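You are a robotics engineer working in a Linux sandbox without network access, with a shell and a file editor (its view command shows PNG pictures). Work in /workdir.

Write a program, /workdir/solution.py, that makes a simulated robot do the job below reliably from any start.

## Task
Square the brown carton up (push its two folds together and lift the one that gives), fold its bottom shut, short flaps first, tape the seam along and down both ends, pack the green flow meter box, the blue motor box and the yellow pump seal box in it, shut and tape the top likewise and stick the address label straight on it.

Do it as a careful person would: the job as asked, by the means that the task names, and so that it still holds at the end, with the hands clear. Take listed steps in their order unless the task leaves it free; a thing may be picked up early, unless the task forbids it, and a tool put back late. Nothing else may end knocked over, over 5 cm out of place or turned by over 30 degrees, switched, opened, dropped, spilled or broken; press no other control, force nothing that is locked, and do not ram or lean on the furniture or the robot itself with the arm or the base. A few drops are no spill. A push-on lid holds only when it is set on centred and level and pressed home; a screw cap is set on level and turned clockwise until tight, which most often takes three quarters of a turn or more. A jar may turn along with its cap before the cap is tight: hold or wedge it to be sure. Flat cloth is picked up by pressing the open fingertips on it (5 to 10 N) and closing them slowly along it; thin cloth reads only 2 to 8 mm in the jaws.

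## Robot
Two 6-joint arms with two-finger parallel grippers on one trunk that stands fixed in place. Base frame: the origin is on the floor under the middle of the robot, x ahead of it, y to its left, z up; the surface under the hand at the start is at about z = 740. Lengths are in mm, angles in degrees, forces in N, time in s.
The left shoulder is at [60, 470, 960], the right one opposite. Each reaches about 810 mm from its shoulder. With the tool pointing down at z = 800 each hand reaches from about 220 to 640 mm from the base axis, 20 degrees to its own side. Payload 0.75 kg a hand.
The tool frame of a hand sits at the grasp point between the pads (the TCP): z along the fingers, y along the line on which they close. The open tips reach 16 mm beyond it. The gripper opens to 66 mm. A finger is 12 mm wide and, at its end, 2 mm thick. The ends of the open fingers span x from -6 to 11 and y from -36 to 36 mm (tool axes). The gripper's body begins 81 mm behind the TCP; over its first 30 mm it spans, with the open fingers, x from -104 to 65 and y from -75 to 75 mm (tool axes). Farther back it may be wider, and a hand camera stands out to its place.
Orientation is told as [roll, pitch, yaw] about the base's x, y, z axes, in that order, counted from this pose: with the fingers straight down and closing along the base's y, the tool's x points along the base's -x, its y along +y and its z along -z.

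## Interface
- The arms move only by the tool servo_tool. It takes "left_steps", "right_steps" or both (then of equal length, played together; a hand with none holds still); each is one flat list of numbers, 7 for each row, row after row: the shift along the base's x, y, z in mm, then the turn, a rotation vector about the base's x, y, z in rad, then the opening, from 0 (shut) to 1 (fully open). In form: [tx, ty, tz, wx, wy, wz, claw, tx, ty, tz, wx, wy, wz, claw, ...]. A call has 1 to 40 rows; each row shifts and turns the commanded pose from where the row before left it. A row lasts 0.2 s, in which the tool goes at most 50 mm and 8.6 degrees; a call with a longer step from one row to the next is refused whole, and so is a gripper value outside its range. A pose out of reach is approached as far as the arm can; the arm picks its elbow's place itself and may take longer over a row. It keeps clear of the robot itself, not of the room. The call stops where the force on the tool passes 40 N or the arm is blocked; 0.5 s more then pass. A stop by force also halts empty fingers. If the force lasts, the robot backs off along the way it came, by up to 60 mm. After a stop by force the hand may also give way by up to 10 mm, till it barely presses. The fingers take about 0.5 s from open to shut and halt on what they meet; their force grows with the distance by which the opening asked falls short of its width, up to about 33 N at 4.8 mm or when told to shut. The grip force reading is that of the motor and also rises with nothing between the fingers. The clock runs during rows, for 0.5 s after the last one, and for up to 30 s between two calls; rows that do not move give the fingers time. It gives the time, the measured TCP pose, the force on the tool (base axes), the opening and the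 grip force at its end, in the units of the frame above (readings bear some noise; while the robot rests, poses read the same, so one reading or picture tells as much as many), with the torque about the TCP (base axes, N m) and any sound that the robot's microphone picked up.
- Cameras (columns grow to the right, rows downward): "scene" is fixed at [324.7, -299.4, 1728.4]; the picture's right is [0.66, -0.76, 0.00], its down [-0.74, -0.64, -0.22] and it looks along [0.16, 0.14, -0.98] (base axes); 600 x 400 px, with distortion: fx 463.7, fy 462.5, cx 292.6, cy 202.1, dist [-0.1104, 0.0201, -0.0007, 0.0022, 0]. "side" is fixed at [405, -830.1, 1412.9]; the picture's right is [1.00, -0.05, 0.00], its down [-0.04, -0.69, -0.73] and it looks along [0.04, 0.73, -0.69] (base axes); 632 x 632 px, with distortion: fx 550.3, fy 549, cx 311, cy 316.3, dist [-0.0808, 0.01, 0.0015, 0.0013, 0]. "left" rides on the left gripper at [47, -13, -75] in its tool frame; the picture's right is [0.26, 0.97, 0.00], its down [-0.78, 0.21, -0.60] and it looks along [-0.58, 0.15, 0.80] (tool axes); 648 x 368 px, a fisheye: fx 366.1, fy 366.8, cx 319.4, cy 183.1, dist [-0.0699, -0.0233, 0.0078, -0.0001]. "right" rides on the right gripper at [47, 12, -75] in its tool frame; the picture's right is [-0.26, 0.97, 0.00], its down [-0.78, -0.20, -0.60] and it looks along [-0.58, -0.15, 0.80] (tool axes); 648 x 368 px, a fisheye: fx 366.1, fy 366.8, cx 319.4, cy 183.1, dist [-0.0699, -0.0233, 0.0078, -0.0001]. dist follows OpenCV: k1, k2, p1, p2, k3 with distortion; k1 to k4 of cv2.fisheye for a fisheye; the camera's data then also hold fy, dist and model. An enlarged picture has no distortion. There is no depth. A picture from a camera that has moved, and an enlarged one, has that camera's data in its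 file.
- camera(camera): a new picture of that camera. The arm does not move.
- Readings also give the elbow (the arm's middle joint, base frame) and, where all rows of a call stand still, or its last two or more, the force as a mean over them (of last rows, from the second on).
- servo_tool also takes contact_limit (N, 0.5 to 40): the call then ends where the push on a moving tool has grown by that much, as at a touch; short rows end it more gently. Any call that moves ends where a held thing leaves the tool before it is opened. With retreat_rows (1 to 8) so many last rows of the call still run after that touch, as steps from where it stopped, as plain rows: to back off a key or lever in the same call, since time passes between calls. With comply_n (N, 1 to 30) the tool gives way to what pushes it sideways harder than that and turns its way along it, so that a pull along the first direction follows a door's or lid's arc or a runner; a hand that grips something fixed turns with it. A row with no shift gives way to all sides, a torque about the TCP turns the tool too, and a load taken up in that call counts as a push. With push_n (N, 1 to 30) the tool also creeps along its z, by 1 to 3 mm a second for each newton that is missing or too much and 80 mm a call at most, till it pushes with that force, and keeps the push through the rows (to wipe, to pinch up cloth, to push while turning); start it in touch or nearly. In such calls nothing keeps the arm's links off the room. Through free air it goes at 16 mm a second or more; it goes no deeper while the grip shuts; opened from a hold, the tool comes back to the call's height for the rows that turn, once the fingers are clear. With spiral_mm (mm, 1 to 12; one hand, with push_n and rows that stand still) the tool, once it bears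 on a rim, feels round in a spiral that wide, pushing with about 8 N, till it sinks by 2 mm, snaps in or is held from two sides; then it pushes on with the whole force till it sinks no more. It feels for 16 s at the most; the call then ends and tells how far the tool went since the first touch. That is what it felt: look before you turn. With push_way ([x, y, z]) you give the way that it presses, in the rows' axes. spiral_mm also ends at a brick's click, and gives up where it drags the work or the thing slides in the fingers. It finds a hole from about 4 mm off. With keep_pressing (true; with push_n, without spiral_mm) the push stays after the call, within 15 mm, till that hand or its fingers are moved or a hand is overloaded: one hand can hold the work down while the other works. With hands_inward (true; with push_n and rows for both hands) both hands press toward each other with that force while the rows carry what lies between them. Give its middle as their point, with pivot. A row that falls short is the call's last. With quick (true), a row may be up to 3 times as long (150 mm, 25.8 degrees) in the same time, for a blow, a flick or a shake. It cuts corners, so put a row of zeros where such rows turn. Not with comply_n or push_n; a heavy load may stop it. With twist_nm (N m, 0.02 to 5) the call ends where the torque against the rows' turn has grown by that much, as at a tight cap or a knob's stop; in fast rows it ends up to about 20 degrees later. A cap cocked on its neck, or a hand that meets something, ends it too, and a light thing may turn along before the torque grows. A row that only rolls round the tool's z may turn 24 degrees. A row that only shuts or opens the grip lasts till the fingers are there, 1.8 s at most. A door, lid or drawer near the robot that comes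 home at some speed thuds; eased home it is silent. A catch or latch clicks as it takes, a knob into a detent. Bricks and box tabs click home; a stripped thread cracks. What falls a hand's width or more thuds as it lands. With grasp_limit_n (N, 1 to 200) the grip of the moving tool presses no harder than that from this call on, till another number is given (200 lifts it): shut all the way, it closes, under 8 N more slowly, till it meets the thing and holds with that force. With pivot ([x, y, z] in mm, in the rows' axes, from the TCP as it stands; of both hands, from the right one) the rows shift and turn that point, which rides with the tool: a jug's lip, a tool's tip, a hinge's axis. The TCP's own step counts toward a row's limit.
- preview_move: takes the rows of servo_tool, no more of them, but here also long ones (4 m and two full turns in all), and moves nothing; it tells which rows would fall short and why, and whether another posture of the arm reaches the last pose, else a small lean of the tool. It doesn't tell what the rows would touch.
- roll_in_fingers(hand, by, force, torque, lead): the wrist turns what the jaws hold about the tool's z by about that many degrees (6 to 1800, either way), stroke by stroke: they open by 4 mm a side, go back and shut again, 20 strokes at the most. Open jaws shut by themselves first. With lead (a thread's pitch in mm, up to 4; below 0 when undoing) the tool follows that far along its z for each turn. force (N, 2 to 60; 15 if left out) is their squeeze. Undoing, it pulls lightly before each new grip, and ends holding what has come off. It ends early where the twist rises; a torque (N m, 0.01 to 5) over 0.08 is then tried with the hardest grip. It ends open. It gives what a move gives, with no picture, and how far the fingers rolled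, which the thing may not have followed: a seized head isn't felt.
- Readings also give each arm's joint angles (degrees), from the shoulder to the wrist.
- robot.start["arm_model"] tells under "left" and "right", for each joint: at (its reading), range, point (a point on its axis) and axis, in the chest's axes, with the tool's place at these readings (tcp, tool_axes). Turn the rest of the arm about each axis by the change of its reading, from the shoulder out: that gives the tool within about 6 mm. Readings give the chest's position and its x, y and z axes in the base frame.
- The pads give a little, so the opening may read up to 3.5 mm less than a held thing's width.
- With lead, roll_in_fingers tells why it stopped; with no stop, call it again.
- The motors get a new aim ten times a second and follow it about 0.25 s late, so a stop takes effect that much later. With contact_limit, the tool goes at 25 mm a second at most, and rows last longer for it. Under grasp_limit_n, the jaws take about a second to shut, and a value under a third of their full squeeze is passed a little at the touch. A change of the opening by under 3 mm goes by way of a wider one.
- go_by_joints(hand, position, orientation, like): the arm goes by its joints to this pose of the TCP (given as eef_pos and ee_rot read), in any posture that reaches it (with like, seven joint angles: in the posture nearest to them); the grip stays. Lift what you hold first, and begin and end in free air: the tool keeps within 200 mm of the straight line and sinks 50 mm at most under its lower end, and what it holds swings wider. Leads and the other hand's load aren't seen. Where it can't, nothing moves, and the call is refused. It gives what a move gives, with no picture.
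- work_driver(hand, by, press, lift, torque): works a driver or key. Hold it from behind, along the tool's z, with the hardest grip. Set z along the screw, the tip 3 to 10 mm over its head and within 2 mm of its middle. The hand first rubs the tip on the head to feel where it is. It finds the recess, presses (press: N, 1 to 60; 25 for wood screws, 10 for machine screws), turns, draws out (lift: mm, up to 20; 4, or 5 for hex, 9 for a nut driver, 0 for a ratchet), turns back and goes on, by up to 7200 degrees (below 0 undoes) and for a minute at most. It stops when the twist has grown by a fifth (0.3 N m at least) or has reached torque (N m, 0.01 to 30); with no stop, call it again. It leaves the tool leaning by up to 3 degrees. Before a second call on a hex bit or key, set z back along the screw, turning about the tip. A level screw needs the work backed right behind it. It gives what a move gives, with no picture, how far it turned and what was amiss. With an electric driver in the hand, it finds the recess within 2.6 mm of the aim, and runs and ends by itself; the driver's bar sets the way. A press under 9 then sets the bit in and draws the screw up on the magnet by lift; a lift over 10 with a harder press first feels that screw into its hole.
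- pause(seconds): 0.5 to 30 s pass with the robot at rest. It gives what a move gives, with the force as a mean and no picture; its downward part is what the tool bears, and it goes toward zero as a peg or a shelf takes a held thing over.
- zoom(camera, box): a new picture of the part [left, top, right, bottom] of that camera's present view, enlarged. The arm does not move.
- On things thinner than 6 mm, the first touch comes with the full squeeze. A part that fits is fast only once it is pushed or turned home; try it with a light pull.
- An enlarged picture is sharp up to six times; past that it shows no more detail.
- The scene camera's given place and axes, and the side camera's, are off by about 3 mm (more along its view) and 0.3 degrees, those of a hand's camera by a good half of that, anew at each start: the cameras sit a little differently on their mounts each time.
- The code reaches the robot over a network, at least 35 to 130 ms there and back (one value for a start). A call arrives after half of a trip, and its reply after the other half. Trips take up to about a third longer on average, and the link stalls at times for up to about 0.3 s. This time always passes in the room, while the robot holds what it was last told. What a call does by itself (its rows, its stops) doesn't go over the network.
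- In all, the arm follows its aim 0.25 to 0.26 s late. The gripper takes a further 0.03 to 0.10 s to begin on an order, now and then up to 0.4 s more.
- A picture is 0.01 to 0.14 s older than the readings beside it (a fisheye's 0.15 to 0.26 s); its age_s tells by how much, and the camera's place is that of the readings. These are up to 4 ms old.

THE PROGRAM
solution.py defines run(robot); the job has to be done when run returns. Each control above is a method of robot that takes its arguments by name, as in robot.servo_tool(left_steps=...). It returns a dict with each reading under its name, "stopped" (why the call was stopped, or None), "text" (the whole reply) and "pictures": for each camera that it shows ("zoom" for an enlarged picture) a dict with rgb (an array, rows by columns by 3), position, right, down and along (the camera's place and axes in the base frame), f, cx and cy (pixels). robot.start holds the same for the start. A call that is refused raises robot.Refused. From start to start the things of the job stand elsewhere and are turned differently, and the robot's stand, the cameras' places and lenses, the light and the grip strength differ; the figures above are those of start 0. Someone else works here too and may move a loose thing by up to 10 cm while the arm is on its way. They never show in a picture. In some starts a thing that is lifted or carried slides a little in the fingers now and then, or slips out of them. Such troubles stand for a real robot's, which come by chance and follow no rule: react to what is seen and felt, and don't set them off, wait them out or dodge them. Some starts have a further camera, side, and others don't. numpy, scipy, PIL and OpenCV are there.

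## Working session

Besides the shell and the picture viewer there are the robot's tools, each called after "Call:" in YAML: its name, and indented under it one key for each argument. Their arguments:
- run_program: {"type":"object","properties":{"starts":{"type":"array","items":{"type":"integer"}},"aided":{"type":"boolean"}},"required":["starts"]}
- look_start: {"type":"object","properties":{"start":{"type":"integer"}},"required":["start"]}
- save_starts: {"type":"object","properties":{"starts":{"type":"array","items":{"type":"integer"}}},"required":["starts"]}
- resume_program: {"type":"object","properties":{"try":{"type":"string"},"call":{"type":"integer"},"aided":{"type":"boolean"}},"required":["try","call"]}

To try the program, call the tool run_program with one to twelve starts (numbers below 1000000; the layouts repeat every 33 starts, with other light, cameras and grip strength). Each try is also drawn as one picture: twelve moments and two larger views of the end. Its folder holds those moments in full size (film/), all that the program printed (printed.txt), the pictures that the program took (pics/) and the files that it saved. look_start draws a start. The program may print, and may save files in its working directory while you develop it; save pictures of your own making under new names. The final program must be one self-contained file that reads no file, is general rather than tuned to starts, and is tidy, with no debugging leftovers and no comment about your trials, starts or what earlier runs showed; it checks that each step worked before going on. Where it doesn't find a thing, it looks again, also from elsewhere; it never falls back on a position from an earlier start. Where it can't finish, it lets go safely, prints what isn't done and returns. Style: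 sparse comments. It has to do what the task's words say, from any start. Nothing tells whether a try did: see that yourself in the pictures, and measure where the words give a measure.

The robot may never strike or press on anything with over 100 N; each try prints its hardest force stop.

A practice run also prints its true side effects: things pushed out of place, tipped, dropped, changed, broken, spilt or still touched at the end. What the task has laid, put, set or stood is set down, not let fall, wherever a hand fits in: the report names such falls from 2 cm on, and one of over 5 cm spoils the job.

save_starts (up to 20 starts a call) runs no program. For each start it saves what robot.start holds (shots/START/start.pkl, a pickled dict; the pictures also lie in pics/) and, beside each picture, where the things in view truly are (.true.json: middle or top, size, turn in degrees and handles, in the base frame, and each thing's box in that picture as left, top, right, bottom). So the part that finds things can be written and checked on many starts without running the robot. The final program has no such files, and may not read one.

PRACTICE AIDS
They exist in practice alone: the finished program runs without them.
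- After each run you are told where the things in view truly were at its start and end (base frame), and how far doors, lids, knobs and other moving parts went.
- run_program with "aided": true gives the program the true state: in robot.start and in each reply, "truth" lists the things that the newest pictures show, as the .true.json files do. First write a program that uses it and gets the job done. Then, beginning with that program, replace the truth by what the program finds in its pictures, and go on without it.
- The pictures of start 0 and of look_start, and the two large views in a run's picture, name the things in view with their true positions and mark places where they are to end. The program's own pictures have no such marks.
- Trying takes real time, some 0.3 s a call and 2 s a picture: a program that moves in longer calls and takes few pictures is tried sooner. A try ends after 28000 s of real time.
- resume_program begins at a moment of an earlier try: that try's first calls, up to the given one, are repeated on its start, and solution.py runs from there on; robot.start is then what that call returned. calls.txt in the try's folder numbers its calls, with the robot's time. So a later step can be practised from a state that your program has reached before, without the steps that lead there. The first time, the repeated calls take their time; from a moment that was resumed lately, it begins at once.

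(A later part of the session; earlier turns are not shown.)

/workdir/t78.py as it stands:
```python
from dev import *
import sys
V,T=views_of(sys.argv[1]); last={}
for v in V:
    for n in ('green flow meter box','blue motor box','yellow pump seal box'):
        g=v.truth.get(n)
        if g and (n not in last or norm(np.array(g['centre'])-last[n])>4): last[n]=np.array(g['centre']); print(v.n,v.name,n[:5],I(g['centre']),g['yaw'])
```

Call:
run_program:
  starts: [270,269,277,297,300,309,311,285,290,293,296,283]
  aided: true

```text
start 270: the program ran to its end; ended at 949 s after 600 calls; force stops 0; side effects: none; picture: runs/096_start270/film.png
truly, at the start (base frame, mm): brown carton middle [480.0, -130.0, 742.0], turned -90.0 degrees; green flow meter box middle [340.0, 173.0, 759.0], turned 74.0 degrees; brown carton inside top [435.0, -130.0, 823.0], turned -90.0 degrees; blue motor box middle [580.0, 19.0, 760.0], turned 104.0 degrees; yellow pump seal box middle [415.0, 55.0, 754.0], turned 104.0 degrees; address label middle [568.0, 160.0, 815.0], turned -90.0 degrees; brown carton front bottom flap middle [389.0, -130.0, 742.0], turned to 0.0 degrees (shut 90.0, open 0.0); brown carton left bottom flap middle [393.0, -105.0, 748.0], turned to 0.0 degrees (shut 90.0, open 0.0); brown carton back bottom flap middle [389.0, -290.0, 751.0], turned to 0.0 degrees (shut 90.0, open 0.0); brown carton left wall middle [480.0, -105.0, 748.0], turned to 2.0 degrees (shut 90.0, open 0.0); brown carton back wall middle [480.0, -290.0, 751.0], turned to 178.0 degrees (shut 90.0, open 0.0); brown carton left top flap middle [567.0, -105.0, 748.0], turned to 0.0 degrees (shut 90.0, open 0.0); brown carton front top flap middle [571.0, -130.0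, 742.0], turned to 0.0 degrees (shut 90.0, open 0.0); brown carton back top flap middle [571.0, -290.0, 751.0], turned to 0.0 degrees (shut 90.0, open 0.0); label feeder middle [601.0, 160.0, 777.0], turned -90.0 degrees
truly, at the end (base frame, mm): brown carton middle [433.0, -53.0, 792.0], turned -31.0 degrees; address label middle [407.0, -97.0, 845.0], turned -121.0 degrees; red tape gun middle [510.0, -566.0, 769.0], turned 8.0 degrees
truly, parts that move: brown carton front bottom flap turns from 90 (shut) to 0 (open) degrees: 0 at the start, 0 to 90.3 on the way, 90 at the end; brown carton left bottom flap turns from 90 (shut) to 0 (open) degrees: 0 at the start, 0 to 140.8 on the way, 89.7 at the end; brown carton back bottom flap turns from 90 (shut) to 0 (open) degrees: 0 at the start, -3.1 to 90.3 on the way, 90 at the end; brown carton left wall turns from 90 (shut) to 0 (open) degrees: 2 at the start, 2 to 135 on the way, 90 at the end; brown carton back wall turns from 90 (shut) to 0 (open) degrees: 178 at the start, 45 to 178 on the way, 90 at the end; brown carton left top flap turns from 90 (shut) to 0 (open) degrees: 0 at the start, 0 to 128.9 on the way, 90 at the end; brown carton front top flap turns from 90 (shut) to 0 (open) degrees: 0 at the start, -60.3 to 90.3 on the way, 90.3 at the end; brown carton back top flap turns from 90 (shut) to 0 (open) degrees: 0 at the start, -54.5 to 90.3 on the way, 90.1 at the end

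start 269: the program ran to its end; ended at 880 s after 495 calls; force stops 0; side effects: none; picture: runs/096_start269/film.png
truly, at the start (base frame, mm): brown carton middle [380.0, -180.0, 742.0], turned -90.0 degrees; green flow meter box middle [337.0, 102.0, 759.0], turned -162.0 degrees; brown carton inside top [335.0, -180.0, 823.0], turned -90.0 degrees; blue motor box middle [365.0, 189.0, 760.0], turned -115.0 degrees; yellow pump seal box middle [535.0, -29.0, 754.0], turned -147.0 degrees; address label middle [468.0, 110.0, 815.0], turned -90.0 degrees; brown carton left wall middle [380.0, -155.0, 748.0], turned to 2.0 degrees (shut 90.0, open 0.0); brown carton left bottom flap middle [293.0, -155.0, 748.0], turned to 0.0 degrees (shut 90.0, open 0.0); brown carton front bottom flap middle [289.0, -180.0, 742.0], turned to 0.0 degrees (shut 90.0, open 0.0); brown carton back wall middle [380.0, -340.0, 751.0], turned to 178.0 degrees (shut 90.0, open 0.0); brown carton left top flap middle [467.0, -155.0, 748.0], turned to 0.0 degrees (shut 90.0, open 0.0); brown carton front top flap middle [471.0, -180.0, 742.0], turned to 0.0 degrees (shut 90.0, open 0.0); brown carton back bottom flap middle [289.0, -340.0, 751.0], turned to 0.0 degrees (shut 90.0, open 0.0); brown carton back top flap middle [471.0, -340.0, 751.0], turned to 0.0 degrees (shut 90.0, open 0.0); label feeder middle [501.0, 110.0, 777.0], turned -90.0 degrees
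truly, at the end (base frame, mm): brown carton middle [437.0, -63.0, 792.0], turned -32.0 degrees; address label middle [410.0, -105.0, 845.0], turned -122.0 degrees; red tape gun middle [402.0, -615.0, 769.0], turned 8.0 degrees; torn diaphragm middle [320.0, 860.0, 748.0], turned -90.0 degrees
truly, parts that move: brown carton left wall turns from 90 (shut) to 0 (open) degrees: 2 at the start, 2 to 135 on the way, 90.4 at the end; brown carton left bottom flap turns from 90 (shut) to 0 (open) degrees: 0 at the start, 0 to 140.8 on the way, 89.7 at the end; brown carton front bottom flap turns from 90 (shut) to 0 (open) degrees: 0 at the start, -0.2 to 90.3 on the way, 90 at the end; brown carton back wall turns from 90 (shut) to 0 (open) degrees: 178 at the start, 45 to 178 on the way, 89.6 at the end; brown carton left top flap turns from 90 (shut) to 0 (open) degrees: 0 at the start, 0 to 128.9 on the way, 90 at the end; brown carton front top flap turns from 90 (shut) to 0 (open) degrees: 0 at the start, -56.7 to 90.3 on the way, 90.3 at the end; brown carton back bottom flap turns from 90 (shut) to 0 (open) degrees: 0 at the start, -3.3 to 90.3 on the way, 90 at the end; brown carton back top flap turns from 90 (shut) to 0 (open) degrees: 0 at the start, -55 to 90.3 on the way, 90.1 at the end

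start 277: the program ran to its end; ended at 1478 s after 784 calls; force stops 0; side effects: none; picture: runs/096_start277/film.png
truly, at the start (base frame, mm): brown carton middle [440.0, -105.0, 742.0], turned -63.0 degrees; green flow meter box middle [477.0, 271.0, 759.0], turned 38.0 degrees; brown carton inside top [401.0, -125.0, 823.0], turned -63.0 degrees; blue motor box middle [335.0, 105.0, 760.0], turned 118.0 degrees; yellow pump seal box middle [474.0, 127.0, 754.0], turned -67.0 degrees; address label middle [599.0, 174.0, 815.0], turned -78.0 degrees; brown carton left bottom flap middle [351.0, -122.0, 748.0], turned to 0.0 degrees (shut 90.0, open 0.0); brown carton front bottom flap middle [359.0, -146.0, 742.0], turned to 0.0 degrees (shut 90.0, open 0.0); brown carton left wall middle [429.0, -82.0, 748.0], turned to 2.0 degrees (shut 90.0, open 0.0); label feeder middle [631.0, 181.0, 777.0], turned -78.0 degrees; brown carton left top flap middle [507.0, -42.0, 748.0], turned to 0.0 degrees (shut 90.0, open 0.0); brown carton front top flap middle [521.0, -63.0, 742.0], turned to 0.0 degrees (shut 90.0, open 0.0); brown carton back bottom flap middle [432.0, -289.0, 751.0], turned to 0.0 degrees (shut 90.0, open 0.0); brown carton back wall middle [513.0, -247.0, 751.0], turned to 178.0 degrees (shut 90.0, open 0.0); brown carton right bottom flap middle [447.0, -309.0, 745.0], turned to -0.0 degrees (shut 90.0, open 0.0); brown carton right wall middle [525.0, -269.0, 745.0], turned to 2.0 degrees (shut 90.0, open 0.0)
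truly, at the end (base frame, mm): brown carton middle [427.0, -56.0, 792.0], turned -27.0 degrees; green flow meter box middle [443.0, -115.0, 766.0], turned -24.0 degrees; brown carton inside top [390.0, -129.0, 748.0], turned -27.0 degrees; blue motor box middle [376.0, -77.0, 767.0], turned -116.0 degrees; yellow pump seal box middle [400.0, -187.0, 761.0], turned 150.0 degrees; address label middle [407.0, -106.0, 845.0], turned -117.0 degrees; red tape gun middle [522.0, -508.0, 769.0], turned 13.0 degrees
truly, parts that move: brown carton left bottom flap turns from 90 (shut) to 0 (open) degrees: 0 at the start, 0 to 140.8 on the way, 89.7 at the end; brown carton front bottom flap turns from 90 (shut) to 0 (open) degrees: 0 at the start, -1.7 to 90.3 on the way, 90 at the end; brown carton left wall turns from 90 (shut) to 0 (open) degrees: 2 at the start, 2 to 135 on the way, 90.3 at the end; brown carton left top flap turns from 90 (shut) to 0 (open) degrees: 0 at the start, 0 to 128.9 on the way, 90 at the end; brown carton front top flap turns from 90 (shut) to 0 (open) degrees: 0 at the start, -59 to 90.3 on the way, 90.3 at the end; brown carton back bottom flap turns from 90 (shut) to 0 (open) degrees: 0 at the start, -2.4 to 90.3 on the way, 90 at the end; brown carton back wall turns from 90 (shut) to 0 (open) degrees: 178 at the start, 45 to 178 on the way, 89.7 at the end; brown carton right bottom flap turns from 90 (shut) to 0 (open) degrees: -0 at the start, -0 to 140.1 on the way, 89.7 at the end
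1210s a thing slipped out of the fingers ['return_gun:2105', 'put_gun:1993']
1337s cannot find the label ['take_label:2155', 'find_label:2141']
1372s cannot find the label ['take_label:2155', 'find_label:2141']
1408s cannot find the label ['take_label:2155', 'find_label:2141']
1443s cannot find the label ['take_label:2155', 'find_label:2141']
1478s cannot find the label ['take_label:2155', 'find_label:2141']
GAVE UP label

start 297: the program ran to its end; ended at 1080 s after 678 calls; force stops 0; side effects: none; picture: runs/096_start297/film.png
truly, at the start (base frame, mm): brown carton middle [444.0, -203.0, 742.0], turned -72.0 degrees; green flow meter box middle [384.0, -13.0, 759.0], turned 19.0 degrees; brown carton inside top [402.0, -216.0, 823.0], turned -72.0 degrees; blue motor box middle [574.0, -26.0, 760.0], turned -4.0 degrees; yellow pump seal box middle [324.0, 103.0, 754.0], turned 104.0 degrees; address label middle [533.0, 118.0, 815.0], turned -97.0 degrees; brown carton left bottom flap middle [353.0, -205.0, 748.0], turned to 0.0 degrees (shut 90.0, open 0.0); brown carton front bottom flap middle [357.0, -230.0, 742.0], turned to 0.0 degrees (shut 90.0, open 0.0); brown carton left wall middle [437.0, -179.0, 748.0], turned to 2.0 degrees (shut 90.0, open 0.0); brown carton back bottom flap middle [406.0, -383.0, 751.0], turned to 0.0 degrees (shut 90.0, open 0.0); label feeder middle [566.0, 113.0, 777.0], turned -97.0 degrees; brown carton back wall middle [493.0, -355.0, 751.0], turned to 178.0 degrees (shut 90.0, open 0.0); brown carton right bottom flap middle [417.0, -405.0, 745.0], turned to -0.0 degrees (shut 90.0, open 0.0); brown carton left top flap middle [520.0, -152.0, 748.0], turned to 0.0 degrees (shut 90.0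, open 0.0); brown carton front top flap middle [531.0, -175.0, 742.0], turned to 0.0 degrees (shut 90.0, open 0.0); brown carton back top flap middle [580.0, -327.0, 751.0], turned to 0.0 degrees (shut 90.0, open 0.0)
truly, at the end (base frame, mm): brown carton middle [431.0, -75.0, 792.0], turned -31.0 degrees; address label middle [408.0, -120.0, 845.0], turned -121.0 degrees; red tape gun middle [487.0, -621.0, 769.0], turned 37.0 degrees; torn diaphragm middle [370.0, 860.0, 748.0], turned -90.0 degrees
truly, parts that move: brown carton left bottom flap turns from 90 (shut) to 0 (open) degrees: 0 at the start, 0 to 140.5 on the way, 89.7 at the end; brown carton front bottom flap turns from 90 (shut) to 0 (open) degrees: 0 at the start, -1 to 90.3 on the way, 90 at the end; brown carton left wall turns from 90 (shut) to 0 (open) degrees: 2 at the start, 2 to 135 on the way, 89.9 at the end; brown carton back bottom flap turns from 90 (shut) to 0 (open) degrees: 0 at the start, -3.3 to 90.3 on the way, 90 at the end; brown carton back wall turns from 90 (shut) to 0 (open) degrees: 178 at the start, 45 to 178 on the way, 90.1 at the end; brown carton right bottom flap turns from 90 (shut) to 0 (open) degrees: -0 at the start, -0 to 140.5 on the way, 89.7 at the end; brown carton left top flap turns from 90 (shut) to 0 (open) degrees: 0 at the start, 0 to 128.8 on the way, 90 at the end; brown carton front top flap turns from 90 (shut) to 0 (open) degrees: 0 at the start, -55.6 to 90.3 on the way, 90.3 at the end

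start 300: the program ran to its end; ended at 1029 s after 609 calls; force stops 0; side effects: none; picture: runs/096_start300/film.png
truly, at the start (base frame, mm): brown carton middle [455.0, -151.0, 742.0], turned -90.0 degrees; green flow meter box middle [321.0, 191.0, 759.0], turned 165.0 degrees; brown carton inside top [410.0, -151.0, 823.0], turned -90.0 degrees; blue motor box middle [414.0, 177.0, 760.0], turned 81.0 degrees; yellow pump seal box middle [555.0, 5.0, 754.0], turned -178.0 degrees; address label middle [518.0, 160.0, 815.0], turned -90.0 degrees; label feeder middle [551.0, 160.0, 777.0], turned -90.0 degrees; brown carton left bottom flap middle [367.0, -126.0, 748.0], turned to 0.0 degrees (shut 90.0, open 0.0); brown carton front bottom flap middle [363.0, -151.0, 742.0], turned to 0.0 degrees (shut 90.0, open 0.0); brown carton left wall middle [455.0, -126.0, 748.0], turned to 2.0 degrees (shut 90.0, open 0.0); brown carton back bottom flap middle [363.0, -311.0, 751.0], turned to 0.0 degrees (shut 90.0, open 0.0); brown carton right bottom flap middle [367.0, -336.0, 745.0], turned to -0.0 degrees (shut 90.0, open 0.0); brown carton back wall middle [455.0, -311.0, 751.0], turned to 178.0 degrees (shut 90.0, open 0.0); brown carton left top flap middle [542.0, -126.0, 748.0], turned to 0.0 degrees (shut 90.0, open 0.0); brown carton right wall middle [454.0, -336.0, 745.0], turned to 2.0 degrees (shut 90.0, open 0.0); brown carton front top flap middle [546.0, -151.0, 742.0], turned to 0.0 degrees (shut 90.0, open 0.0)
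truly, at the end (base frame, mm): brown carton middle [435.0, -55.0, 792.0], turned -30.0 degrees; address label middle [410.0, -101.0, 845.0], turned -120.0 degrees; red tape gun middle [456.0, -566.0, 769.0], turned 8.0 degrees; torn diaphragm middle [370.0, 910.0, 748.0], turned -90.0 degrees
truly, parts that move: brown carton left bottom flap turns from 90 (shut) to 0 (open) degrees: 0 at the start, 0 to 141.3 on the way, 89.7 at the end; brown carton front bottom flap turns from 90 (shut) to 0 (open) degrees: 0 at the start, -1.6 to 90.3 on the way, 90 at the end; brown carton left wall turns from 90 (shut) to 0 (open) degrees: 2 at the start, 2 to 135 on the way, 90.1 at the end; brown carton back bottom flap turns from 90 (shut) to 0 (open) degrees: 0 at the start, -2.5 to 90.3 on the way, 90 at the end; brown carton right bottom flap turns from 90 (shut) to 0 (open) degrees: -0 at the start, -0 to 140.9 on the way, 89.7 at the end; brown carton back wall turns from 90 (shut) to 0 (open) degrees: 178 at the start, 45 to 178 on the way, 89.9 at the end; brown carton left top flap turns from 90 (shut) to 0 (open) degrees: 0 at the start, 0 to 129 on the way, 90 at the end; brown carton right wall turns from 90 (shut) to 0 (open) degrees: 2 at the start, 2 to 135 on the way, 90.1 at the end

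start 309: the program ran to its end; ended at 1035 s after 645 calls; force stops 1, the hardest at 40 N; side effects: none; picture: runs/096_start309/film.png
truly, at the start (base frame, mm): brown carton middle [420.0, -49.0, 742.0], turned -69.0 degrees; green flow meter box middle [399.0, 323.0, 759.0], turned -173.0 degrees; brown carton inside top [378.0, -65.0, 823.0], turned -69.0 degrees; blue motor box middle [318.0, 185.0, 760.0], turned 26.0 degrees; yellow pump seal box middle [613.0, 98.0, 754.0], turned -163.0 degrees; address label middle [594.0, 225.0, 815.0], turned -73.0 degrees; label feeder middle [625.0, 235.0, 777.0], turned -73.0 degrees; brown carton left bottom flap middle [329.0, -57.0, 748.0], turned to 0.0 degrees (shut 90.0, open 0.0); brown carton front bottom flap middle [335.0, -82.0, 742.0], turned to 0.0 degrees (shut 90.0, open 0.0); brown carton left top flap middle [493.0, 5.0, 748.0], turned to 0.0 degrees (shut 90.0, open 0.0); brown carton left wall middle [411.0, -26.0, 748.0], turned to 2.0 degrees (shut 90.0, open 0.0); brown carton front top flap middle [505.0, -17.0, 742.0], turned to 0.0 degrees (shut 90.0, open 0.0); brown carton back bottom flap middle [392.0, -231.0, 751.0], turned to 0.0 degrees (shut 90.0, open 0.0); brown carton right bottom flap middle [405.0, -253.0, 745.0], turned to -0.0 degrees (shut 90.0, open 0.0); brown carton back wall middle [477.0, -199.0, 751.0], turned to 178.0 degrees (shut 90.0, open 0.0); brown carton right wall middle [486.0, -222.0, 745.0], turned to 2.0 degrees (shut 90.0, open 0.0)
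truly, at the end (base frame, mm): brown carton middle [434.0, -65.0, 792.0], turned -32.0 degrees; address label middle [408.0, -111.0, 845.0], turned -122.0 degrees; red tape gun middle [475.0, -444.0, 769.0], turned 19.0 degrees
truly, parts that move: brown carton left bottom flap turns from 90 (shut) to 0 (open) degrees: 0 at the start, 0 to 140.5 on the way, 89.7 at the end; brown carton front bottom flap turns from 90 (shut) to 0 (open) degrees: 0 at the start, -1.3 to 90.3 on the way, 90.2 at the end; brown carton left top flap turns from 90 (shut) to 0 (open) degrees: 0 at the start, 0 to 128.9 on the way, 90 at the end; brown carton left wall turns from 90 (shut) to 0 (open) degrees: 2 at the start, 2 to 135 on the way, 90.2 at the end; brown carton front top flap turns from 90 (shut) to 0 (open) degrees: 0 at the start, -64.2 to 90.3 on the way, 90.3 at the end; brown carton back bottom flap turns from 90 (shut) to 0 (open) degrees: 0 at the start, -3.8 to 90.3 on the way, 90 at the end; brown carton right bottom flap turns from 90 (shut) to 0 (open) degrees: -0 at the start, -0 to 141 on the way, 89.7 at the end; brown carton back wall turns from 90 (shut) to 0 (open) degrees: 178 at the start, 45 to 178 on the way, 89.8 at the end
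547s the arm stopped in row 3 (left hand): the force on the tool passed its limit at 40 N (the  ['pack:1278', 'carry:1211']

start 311: the program ran to its end; ended at 993 s after 632 calls; force stops 0; side effects: none; picture: runs/096_start311/film.png
truly, at the start (base frame, mm): brown carton middle [412.0, -243.0, 742.0], turned -103.0 degrees; green flow meter box middle [513.0, 12.0, 759.0], turned -108.0 degrees; brown carton inside top [369.0, -233.0, 823.0], turned -103.0 degrees; blue motor box middle [300.0, 191.0, 760.0], turned 94.0 degrees; yellow pump seal box middle [389.0, -31.0, 754.0], turned -178.0 degrees; address label middle [603.0, -30.0, 815.0], turned -94.0 degrees; brown carton left bottom flap middle [333.0, -199.0, 748.0], turned to 0.0 degrees (shut 90.0, open 0.0); brown carton front bottom flap middle [323.0, -222.0, 742.0], turned to 0.0 degrees (shut 90.0, open 0.0); brown carton left wall middle [418.0, -219.0, 748.0], turned to 2.0 degrees (shut 90.0, open 0.0); brown carton back bottom flap middle [287.0, -378.0, 751.0], turned to 0.0 degrees (shut 90.0, open 0.0); brown carton left top flap middle [503.0, -239.0, 748.0], turned to 0.0 degrees (shut 90.0, open 0.0); brown carton back wall middle [376.0, -399.0, 751.0], turned to 178.0 degrees (shut 90.0, open 0.0); brown carton front top flap middle [501.0, -264.0, 742.0], turned to 0.0 degrees (shut 90.0, open 0.0); brown carton right bottom flap middle [285.0, -403.0, 745.0], turned to -0.0 degrees (shut 90.0, open 0.0); label feeder middle [636.0, -32.0, 777.0], turned -94.0 degrees; brown carton back top flap middle [464.0, -420.0, 751.0], turned to 0.0 degrees (shut 90.0, open 0.0)
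truly, at the end (base frame, mm): brown carton middle [412.0, -53.0, 792.0], turned -30.0 degrees; address label middle [389.0, -96.0, 845.0], turned -122.0 degrees; red tape gun middle [492.0, -567.0, 769.0], turned -10.0 degrees; torn diaphragm middle [370.0, 810.0, 748.0], turned -90.0 degrees
truly, parts that move: brown carton left bottom flap turns from 90 (shut) to 0 (open) degrees: 0 at the start, 0 to 140.9 on the way, 89.7 at the end; brown carton front bottom flap turns from 90 (shut) to 0 (open) degrees: 0 at the start, 0 to 90.3 on the way, 90 at the end; brown carton left wall turns from 90 (shut) to 0 (open) degrees: 2 at the start, 2 to 135 on the way, 89.3 at the end; brown carton back bottom flap turns from 90 (shut) to 0 (open) degrees: 0 at the start, -3.4 to 90.3 on the way, 90 at the end; brown carton left top flap turns from 90 (shut) to 0 (open) degrees: 0 at the start, 0 to 129 on the way, 90 at the end; brown carton back wall turns from 90 (shut) to 0 (open) degrees: 178 at the start, 45 to 178 on the way, 90.7 at the end; brown carton front top flap turns from 90 (shut) to 0 (open) degrees: 0 at the start, -60.3 to 90.3 on the way, 90.3 at the end; brown carton right bottom flap turns from 90 (shut) to 0 (open) degrees: -0 at the start, -0 to 140.2 on the way, 89.7 at the end

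start 285: the program ran to its end; ended at 1028 s after 644 calls; force stops 0; side effects: none; picture: runs/096_start285/film.png
truly, at the start (base frame, mm): brown carton middle [430.0, -253.0, 742.0], turned -91.0 degrees; green flow meter box middle [434.0, 37.0, 759.0], turned 101.0 degrees; brown carton inside top [385.0, -252.0, 823.0], turned -91.0 degrees; blue motor box middle [407.0, -85.0, 760.0], turned -107.0 degrees; yellow pump seal box middle [347.0, 156.0, 754.0], turned 25.0 degrees; address label middle [518.0, 60.0, 815.0], turned -90.0 degrees; brown carton left bottom flap middle [343.0, -226.0, 748.0], turned to 0.0 degrees (shut 90.0, open 0.0); brown carton front bottom flap middle [338.0, -251.0, 742.0], turned to 0.0 degrees (shut 90.0, open 0.0); brown carton left wall middle [430.0, -227.0, 748.0], turned to 2.0 degrees (shut 90.0, open 0.0); brown carton back bottom flap middle [336.0, -411.0, 751.0], turned to 0.0 degrees (shut 90.0, open 0.0); brown carton left top flap middle [517.0, -228.0, 748.0], turned to 0.0 degrees (shut 90.0, open 0.0); brown carton back wall middle [428.0, -412.0, 751.0], turned to 178.0 degrees (shut 90.0, open 0.0); brown carton front top flap middle [521.0, -254.0, 742.0], turned to 0.0 degrees (shut 90.0, open 0.0); brown carton back top flap middle [519.0, -414.0, 751.0], turned to 0.0 degrees (shut 90.0, open 0.0); label feeder middle [551.0, 60.0, 777.0], turned -90.0 degrees
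truly, at the end (base frame, mm): brown carton middle [430.0, -54.0, 792.0], turned -31.0 degrees; address label middle [410.0, -98.0, 845.0], turned -124.0 degrees; red tape gun middle [457.0, -669.0, 769.0], turned 9.0 degrees
truly, parts that move: brown carton left bottom flap turns from 90 (shut) to 0 (open) degrees: 0 at the start, 0 to 140.7 on the way, 89.7 at the end; brown carton front bottom flap turns from 90 (shut) to 0 (open) degrees: 0 at the start, -1.5 to 90.3 on the way, 90 at the end; brown carton left wall turns from 90 (shut) to 0 (open) degrees: 2 at the start, 2 to 135 on the way, 88.8 at the end; brown carton back bottom flap turns from 90 (shut) to 0 (open) degrees: 0 at the start, -3.7 to 90.3 on the way, 90 at the end; brown carton left top flap turns from 90 (shut) to 0 (open) degrees: 0 at the start, 0 to 128.9 on the way, 90 at the end; brown carton back wall turns from 90 (shut) to 0 (open) degrees: 178 at the start, 45 to 178 on the way, 91.2 at the end; brown carton front top flap turns from 90 (shut) to 0 (open) degrees: 0 at the start, -57.9 to 90.3 on the way, 90.3 at the end; brown carton back top flap turns from 90 (shut) to 0 (open) degrees: 0 at the start, -55.8 to 90.3 on the way, 90.2 at the end

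start 290: the program ran to its end; ended at 1018 s after 615 calls; force stops 0; side effects: none; picture: runs/096_start290/film.png
truly, at the start (base frame, mm): brown carton middle [430.0, -230.0, 742.0], turned -90.0 degrees; green flow meter box middle [353.0, 140.0, 759.0], turned -15.0 degrees; brown carton inside top [385.0, -230.0, 823.0], turned -90.0 degrees; blue motor box middle [436.0, 23.0, 760.0], turned 88.0 degrees; yellow pump seal box middle [551.0, -66.0, 754.0], turned 142.0 degrees; address label middle [518.0, 60.0, 815.0], turned -90.0 degrees; brown carton back wall middle [430.0, -390.0, 751.0], turned to 178.0 degrees (shut 90.0, open 0.0); brown carton back bottom flap middle [339.0, -390.0, 751.0], turned to 0.0 degrees (shut 90.0, open 0.0); brown carton back top flap middle [521.0, -390.0, 751.0], turned to 0.0 degrees (shut 90.0, open 0.0); brown carton right bottom flap middle [343.0, -415.0, 745.0], turned to -0.0 degrees (shut 90.0, open 0.0); label feeder middle [551.0, 60.0, 777.0], turned -90.0 degrees; brown carton left wall middle [430.0, -205.0, 748.0], turned to 2.0 degrees (shut 90.0, open 0.0); brown carton front bottom flap middle [339.0, -230.0, 742.0], turned to 0.0 degrees (shut 90.0, open 0.0); brown carton front top flap middle [521.0, -230.0, 742.0], turned to 0.0 degrees (shut 90.0, open 0.0); brown carton left bottom flap middle [343.0, -205.0, 748.0], turned to 0.0 degrees (shut 90.0, open 0.0); brown carton left top flap middle [517.0, -205.0, 748.0], turned to 0.0 degrees (shut 90.0, open 0.0)
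truly, at the end (base frame, mm): brown carton middle [437.0, -58.0, 792.0], turned -32.0 degrees; address label middle [413.0, -101.0, 845.0], turned -124.0 degrees; red tape gun middle [460.0, -669.0, 769.0], turned 7.0 degrees
truly, parts that move: brown carton back wall turns from 90 (shut) to 0 (open) degrees: 178 at the start, 45 to 178 on the way, 89.2 at the end; brown carton back bottom flap turns from 90 (shut) to 0 (open) degrees: 0 at the start, -2.8 to 90.3 on the way, 90 at the end; brown carton back top flap turns from 90 (shut) to 0 (open) degrees: 0 at the start, -55.4 to 90.3 on the way, 90.2 at the end; brown carton right bottom flap turns from 90 (shut) to 0 (open) degrees: -0 at the start, -0 to 140.5 on the way, 89.7 at the end; brown carton left wall turns from 90 (shut) to 0 (open) degrees: 2 at the start, 2 to 135 on the way, 90.8 at the end; brown carton front bottom flap turns from 90 (shut) to 0 (open) degrees: 0 at the start, -0.5 to 90.3 on the way, 90 at the end; brown carton front top flap turns from 90 (shut) to 0 (open) degrees: 0 at the start, -59.7 to 90.3 on the way, 90.3 at the end; brown carton left bottom flap turns from 90 (shut) to 0 (open) degrees: 0 at the start, 0 to 140.9 on the way, 89.7 at the end

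start 293: the program ran to its end; ended at 991 s after 623 calls; force stops 0; side effects: none; picture: runs/096_start293/film.png
truly, at the start (base frame, mm): brown carton middle [430.0, -180.0, 742.0], turned -90.0 degrees; green flow meter box middle [426.0, 156.0, 759.0], turned 1.0 degrees; brown carton inside top [385.0, -180.0, 823.0], turned -90.0 degrees; blue motor box middle [285.0, 38.0, 760.0], turned -84.0 degrees; yellow pump seal box middle [425.0, -5.0, 754.0], turned 64.0 degrees; address label middle [518.0, 110.0, 815.0], turned -90.0 degrees; brown carton back wall middle [430.0, -340.0, 751.0], turned to 178.0 degrees (shut 90.0, open 0.0); brown carton left wall middle [430.0, -155.0, 748.0], turned to 2.0 degrees (shut 90.0, open 0.0); brown carton back top flap middle [521.0, -340.0, 751.0], turned to 0.0 degrees (shut 90.0, open 0.0); brown carton right wall middle [430.0, -365.0, 745.0], turned to 2.0 degrees (shut 90.0, open 0.0); brown carton back bottom flap middle [339.0, -340.0, 751.0], turned to 0.0 degrees (shut 90.0, open 0.0); brown carton front top flap middle [521.0, -180.0, 742.0], turned to 0.0 degrees (shut 90.0, open 0.0); brown carton left top flap middle [517.0, -155.0, 748.0], turned to 0.0 degrees (shut 90.0, open 0.0); brown carton right top flap middle [517.0, -365.0, 745.0], turned to -0.0 degrees (shut 90.0, open 0.0); brown carton front bottom flap middle [339.0, -180.0, 742.0], turned to 0.0 degrees (shut 90.0, open 0.0); brown carton left bottom flap middle [343.0, -155.0, 748.0], turned to 0.0 degrees (shut 90.0, open 0.0)
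truly, at the end (base frame, mm): brown carton middle [424.0, -50.0, 792.0], turned -32.0 degrees; address label middle [400.0, -93.0, 845.0], turned -123.0 degrees; red tape gun middle [453.0, -619.0, 769.0], turned 8.0 degrees; torn diaphragm middle [370.0, 860.0, 748.0], turned -90.0 degrees
truly, parts that move: brown carton back wall turns from 90 (shut) to 0 (open) degrees: 178 at the start, 45 to 178 on the way, 90.3 at the end; brown carton left wall turns from 90 (shut) to 0 (open) degrees: 2 at the start, 2 to 135 on the way, 89.7 at the end; brown carton back top flap turns from 90 (shut) to 0 (open) degrees: 0 at the start, -54.6 to 90.3 on the way, 90.2 at the end; brown carton right wall turns from 90 (shut) to 0 (open) degrees: 2 at the start, 2 to 135 on the way, 89.7 at the end; brown carton back bottom flap turns from 90 (shut) to 0 (open) degrees: 0 at the start, -3.4 to 90.3 on the way, 90 at the end; brown carton front top flap turns from 90 (shut) to 0 (open) degrees: 0 at the start, -61.6 to 90.3 on the way, 90.3 at the end; brown carton left top flap turns from 90 (shut) to 0 (open) degrees: 0 at the start, 0 to 128.9 on the way, 90 at the end; brown carton right top flap turns from 90 (shut) to 0 (open) degrees: -0 at the start, -0 to 130.6 on the way, 90 at the end

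start 296: the program ran to its end; ended at 961 s after 611 calls; force stops 0; side effects: none; picture: runs/096_start296/film.png
truly, at the start (base frame, mm): brown carton middle [493.0, -133.0, 742.0], turned -94.0 degrees; green flow meter box middle [468.0, 182.0, 759.0], turned -173.0 degrees; brown carton inside top [448.0, -130.0, 823.0], turned -94.0 degrees; blue motor box middle [317.0, 164.0, 760.0], turned 177.0 degrees; yellow pump seal box middle [475.0, 89.0, 754.0], turned 172.0 degrees; address label middle [568.0, 160.0, 815.0], turned -90.0 degrees; brown carton left bottom flap middle [407.0, -102.0, 748.0], turned to 0.0 degrees (shut 90.0, open 0.0); brown carton front bottom flap middle [402.0, -127.0, 742.0], turned to 0.0 degrees (shut 90.0, open 0.0); brown carton back bottom flap middle [391.0, -286.0, 751.0], turned to 0.0 degrees (shut 90.0, open 0.0); brown carton left wall middle [495.0, -108.0, 748.0], turned to 2.0 degrees (shut 90.0, open 0.0); label feeder middle [601.0, 160.0, 777.0], turned -90.0 degrees; brown carton back wall middle [482.0, -292.0, 751.0], turned to 178.0 degrees (shut 90.0, open 0.0); brown carton left top flap middle [582.0, -113.0, 748.0], turned to 0.0 degrees (shut 90.0, open 0.0); brown carton front top flap middle [584.0, -139.0, 742.0], turned to 0.0 degrees (shut 90.0, open 0.0); brown carton back top flap middle [573.0, -298.0, 751.0], turned to 0.0 degrees (shut 90.0, open 0.0)
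truly, at the end (base frame, mm): brown carton middle [439.0, -52.0, 792.0], turned -30.0 degrees; address label middle [415.0, -97.0, 845.0], turned -120.0 degrees; red tape gun middle [506.0, -568.0, 769.0], turned 8.0 degrees
truly, parts that move: brown carton left bottom flap turns from 90 (shut) to 0 (open) degrees: 0 at the start, 0 to 141 on the way, 89.7 at the end; brown carton front bottom flap turns from 90 (shut) to 0 (open) degrees: 0 at the start, -1.1 to 90.3 on the way, 90 at the end; brown carton back bottom flap turns from 90 (shut) to 0 (open) degrees: 0 at the start, -2.8 to 90.3 on the way, 90 at the end; brown carton left wall turns from 90 (shut) to 0 (open) degrees: 2 at the start, 2 to 135 on the way, 90.4 at the end; brown carton back wall turns from 90 (shut) to 0 (open) degrees: 178 at the start, 45 to 178 on the way, 89.6 at the end; brown carton left top flap turns from 90 (shut) to 0 (open) degrees: 0 at the start, 0 to 128.9 on the way, 90 at the end; brown carton front top flap turns from 90 (shut) to 0 (open) degrees: 0 at the start, -60.4 to 90.3 on the way, 90.3 at the end; brown carton back top flap turns from 90 (shut) to 0 (open) degrees: 0 at the start, -56.3 to 90.3 on the way, 90 at the end

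start 283: the program ran to its end; ended at 1035 s after 644 calls; force stops 0; side effects: none; picture: runs/096_start283/film.png
truly, at the start (base frame, mm): brown carton middle [383.0, -273.0, 742.0], turned -79.0 degrees; green flow meter box middle [441.0, 19.0, 759.0], turned 75.0 degrees; brown carton inside top [339.0, -281.0, 823.0], turned -79.0 degrees; blue motor box middle [298.0, -30.0, 760.0], turned -116.0 degrees; yellow pump seal box middle [539.0, -86.0, 754.0], turned 55.0 degrees; address label middle [538.0, 47.0, 815.0], turned -88.0 degrees; brown carton left wall middle [378.0, -248.0, 748.0], turned to 2.0 degrees (shut 90.0, open 0.0); brown carton left bottom flap middle [293.0, -265.0, 748.0], turned to 0.0 degrees (shut 90.0, open 0.0); brown carton front bottom flap middle [294.0, -290.0, 742.0], turned to 0.0 degrees (shut 90.0, open 0.0); brown carton back wall middle [414.0, -430.0, 751.0], turned to 178.0 degrees (shut 90.0, open 0.0); brown carton back bottom flap middle [324.0, -447.0, 751.0], turned to 0.0 degrees (shut 90.0, open 0.0); brown carton left top flap middle [464.0, -232.0, 748.0], turned to 0.0 degrees (shut 90.0, open 0.0); brown carton right wall middle [418.0, -455.0, 745.0], turned to 2.0 degrees (shut 90.0, open 0.0); brown carton front top flap middle [473.0, -256.0, 742.0], turned to 0.0 degrees (shut 90.0, open 0.0); label feeder middle [571.0, 48.0, 777.0], turned -88.0 degrees; brown carton right bottom flap middle [332.0, -471.0, 745.0], turned to -0.0 degrees (shut 90.0, open 0.0)
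truly, at the end (base frame, mm): brown carton middle [419.0, -67.0, 792.0], turned -31.0 degrees; address label middle [396.0, -110.0, 845.0], turned -123.0 degrees; red tape gun middle [469.0, -636.0, 769.0], turned 3.0 degrees; torn diaphragm middle [370.0, 810.0, 748.0], turned -90.0 degrees
truly, parts that move: brown carton left wall turns from 90 (shut) to 0 (open) degrees: 2 at the start, 2 to 135 on the way, 89.3 at the end; brown carton left bottom flap turns from 90 (shut) to 0 (open) degrees: 0 at the start, 0 to 140.8 on the way, 89.7 at the end; brown carton front bottom flap turns from 90 (shut) to 0 (open) degrees: 0 at the start, 0 to 90.3 on the way, 90 at the end; brown carton back wall turns from 90 (shut) to 0 (open) degrees: 178 at the start, 45 to 178 on the way, 90.7 at the end; brown carton back bottom flap turns from 90 (shut) to 0 (open) degrees: 0 at the start, -3.5 to 90.3 on the way, 90 at the end; brown carton left top flap turns from 90 (shut) to 0 (open) degrees: 0 at the start, 0 to 128.9 on the way, 90 at the end; brown carton right wall turns from 90 (shut) to 0 (open) degrees: 2 at the start, 2 to 135 on the way, 89.3 at the end; brown carton front top flap turns from 90 (shut) to 0 (open) degrees: 0 at the start, -59.8 to 90.3 on the way, 90.2 at the end
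```

```bash
cd /workdir; ./py t78.py 096_start270; grep -n "slide\|TROUBLE" runs/096_start270/log.txt | cut -c1-150 | head -30; echo; grep -n "put_gun\|return_gun\|take_gun\|slide_gun\|gun" runs/096_start297/log.txt | cut -c1-170 | tail -60
```

```text
2 scene green 340 173 759 74.0
2 scene blue  580 19 760 104.0
2 scene yello 415 55 754 104.0
69 scene yello 438 177 754 -120.0
81 scene blue  519 19 760 101.0
98 scene blue  493 52 760 159.0
343 scene green 456 -110 766 -28.0
359 scene blue  326 154 760 137.0
377 scene blue  382 -64 767 -123.0
394 scene yello 330 156 754 -134.0
413 scene yello 402 -176 761 147.0
26:#74 97s slide:1043 L 573 21 812 e 3 5 -1 r1 w0 f8 | c 480 -210 746 y-90 t0 lw=2 
27:#75 98s slide:1043 L 573 21 812 e 2 1 -0 r0 w0 f15 | c 480 -210 746 y-90 t0 lw=2 
28:#76 99s slide:1044 L 573 21 797 e -1 -0 3 r0 w0 f15 F 0 0 -5 | c 480 -210 746 y-90 t0 lw=2 
29:#77 101s slide:1047 L 514 21 797 e -1 0 3 r0 w0 f14 F -2 0 -5 | c 480 -210 746 y-90 t0 lw=2 
30:#78 102s slide:1048 L 514 21 797 e -2 1 3 r1 w0 f6 F 0 0 -4 | c 480 -210 746 y-90 t0 lw=2 
31:#79 103s slide:1049 L 514 21 847 e -1 -0 -2 r0 w0 f6 | c 480 -210 746 y-90 t0 lw=2 
46:#103 143s slide:1043 L 475 -52 779 e 0 2 -0 r0 w0 f4 | R 476 -339 781 e 0 -1 1 r0 w0 f5 | c 480 -210 746 y-90 t0 lw=2 
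47:#104 144s slide:1044 L 475 -52 764 e 2 1 4 r1 w0 f13 F 0 0 -7 | R 476 -339 766 e -1 -1 3 r0 w0 f16 F 0 0 -7 | c 480 -210 746 y-90 t0 lw=2 
48:#105 146s slide:1047 L 415 -68 764 e 7 5 4 r1 w0 f14 F -3 -1 -7 | R 418 -356 766 e -0 -1 3 r1 w0 f12 F -3 -1 -7 | c 430 -224 746 y-89 t0 lw=2 
49:#106 147s slide:1048 L 415 -68 764 e 7 4 5 r2 w0 f4 F 0 0 -6 | R 418 -356 766 e 0 -1 3 r0 w0 f8 F 0 0 -6 | c 430 -224 746 y-89 t0 lw=2 
50:#107 148s slide:1049 L 415 -68 814 e 7 6 -5 r1 w0 f6 | R 418 -356 816 e -0 -0 1 r0 w0 f7 | c 430 -223 746 y-89 t0 lw=2 

177:#271 429s take_gun:1921 R 460 -657 854 e 1 1 -2 r0 w66 f9 | C 439 -69 871 y148 
178:#275 431s take_gun:1932 R 460 -654 814 e -3 3 -1 r0 w66 f3 | C 439 -69 871 y148 
179:#276 431s take_gun:1933 R 460 -654 804 e 2 -2 2 r0 w66 f9 | C 439 -69 871 y148 
180:#277 432s take_gun:1933 R 460 -654 804 e -1 2 -2 r0 w66 f8 | C 439 -69 871 y148 
181:#278 434s take_gun:1934 R 460 -654 764 e 1 -1 4 r0 w66 f9 | C 439 -69 871 y148 
182:#279 435s take_gun:1935 R 460 -654 764 e 2 -2 4 r1 w22 f6 | C 439 -69 871 y148 
183:#280 437s take_gun:1940 R 460 -654 854 e 2 -1 2 r1 w22 f11 | C 439 -69 871 y148 
184:#281 444s swing_gun:1958 R 473 -412 915 e -4 -1 -1 r1 w22 f15 | c 395 -138 871 y148 t90 bb=51 fb=51 lb=88 lw=89 rb=88 
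188:  see_gun True -4 c 395 -138 871 y148 t90 bb=51 fb=51 lb=88 rb=88 G 154 23 35 13 -6 est 153 22 35 13 -5
192:  see_gun True -3 c 394 -138 871 y148 t90 G 149 1 20 10 -0 est 148 4 19 11 -1
215:#309 505s return_gun:2104 L 318 590 1044 e -3 -2 2 r1 w20 f9 | c 395 -138 871 y148 t90 G -153 -11 87 26 1 est -146 -2 91 30 0 
216:#311 516s put_gun:1993 R 460 -654 824 e -4 2 0 r1 w22 f2 | C 438 -68 871 y148 
217:#312 517s put_gun:1994 R 460 -654 789 e 0 -1 2 r0 w22 f8 | C 438 -68 871 y148 
218:#313 518s put_gun:1995 R 460 -654 778 e 4 -1 3 r1 w22 f8 | C 438 -68 871 y148 
219:#314 519s put_gun:1996 R 460 -654 764 e 5 -2 6 r1 w22 f17 F 0 0 -2 | C 438 -68 871 y148 
221:#316 522s put_gun:1999 R 460 -654 854 e 1 2 -3 r1 w66 f7 | C 438 -68 871 y148 
222:#317 527s return_gun:2106 R 318 -590 1044 e -3 1 1 r0 w66 f8 | c 395 -138 871 y148 t90 bb=90 
411:#568 903s take_gun:1921 R 468 -655 854 e -0 -1 -2 r0 w66 f4 | C 432 -74 792 y-31 
412:#572 905s take_gun:1932 R 467 -651 814 e -1 3 1 r0 w66 f4 | C 432 -74 792 y-31 
413:#573 905s take_gun:1933 R 467 -651 804 e 1 0 1 r0 w66 f8 | C 432 -74 792 y-31 
414:#574 907s take_gun:1934 R 467 -651 764 e -0 -1 0 r1 w66 f8 | C 432 -74 792 y-31 
415:#575 908s take_gun:1935 R 467 -651 764 e 0 -2 -1 r0 w22 f7 | C 432 -74 792 y-31 
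416:#576 910s take_gun:1940 R 467 -651 854 e -1 -1 -2 r0 w22 f12 | C 432 -74 792 y-31 
417:#577 917s swing_gun:1958 R 473 -412 915 e -3 -1 0 r0 w22 f15 | c 390 -144 792 y-31 t90 bb=90 bt=50 fb=90 ft=50 lt=87 rb=90 rt=87 
421:  see_gun True -3 c 390 -144 792 y-31 t90 bt=50 ft=50 lt=87 rt=87 G 158 1 36 13 -1 est 156 1 35 13 -1
425:  see_gun True -2 c 390 -144 792 y-31 t90 G 153 -1 21 11 -0 est 152 4 19 11 -1
447:#604 977s return_gun:2104 L 318 590 1044 e -4 -3 3 r0 w20 f10 | c 390 -144 792 y-31 t90 G -152 -4 94 27 1 est -148 5 98 31 -1 
448:#606 988s put_gun:1993 R 467 -651 824 e -3 -0 0 r1 w22 f0 | C 432 -74 792 y-31 
449:#607 989s put_gun:1994 R 467 -651 789 e 2 -1 2 r0 w22 f9 | C 432 -74 792 y-31 
450:#608 990s put_gun:1995 R 467 -651 778 e -0 -1 -1 r0 w22 f3 | C 432 -74 792 y-31 
451:#609 991s put_gun:1996 R 467 -651 764 e 1 -2 -0 r1 w22 f10 F 0 0 -2 | C 432 -74 792 y-31 
453:#611 994s put_gun:1999 R 467 -651 854 e -1 -0 0 r1 w66 f6 | C 432 -74 792 y-31 
454:#612 998s return_gun:2106 R 318 -590 1044 e -3 1 -2 r0 w66 f7 | C 432 -74 792 y-31 
```

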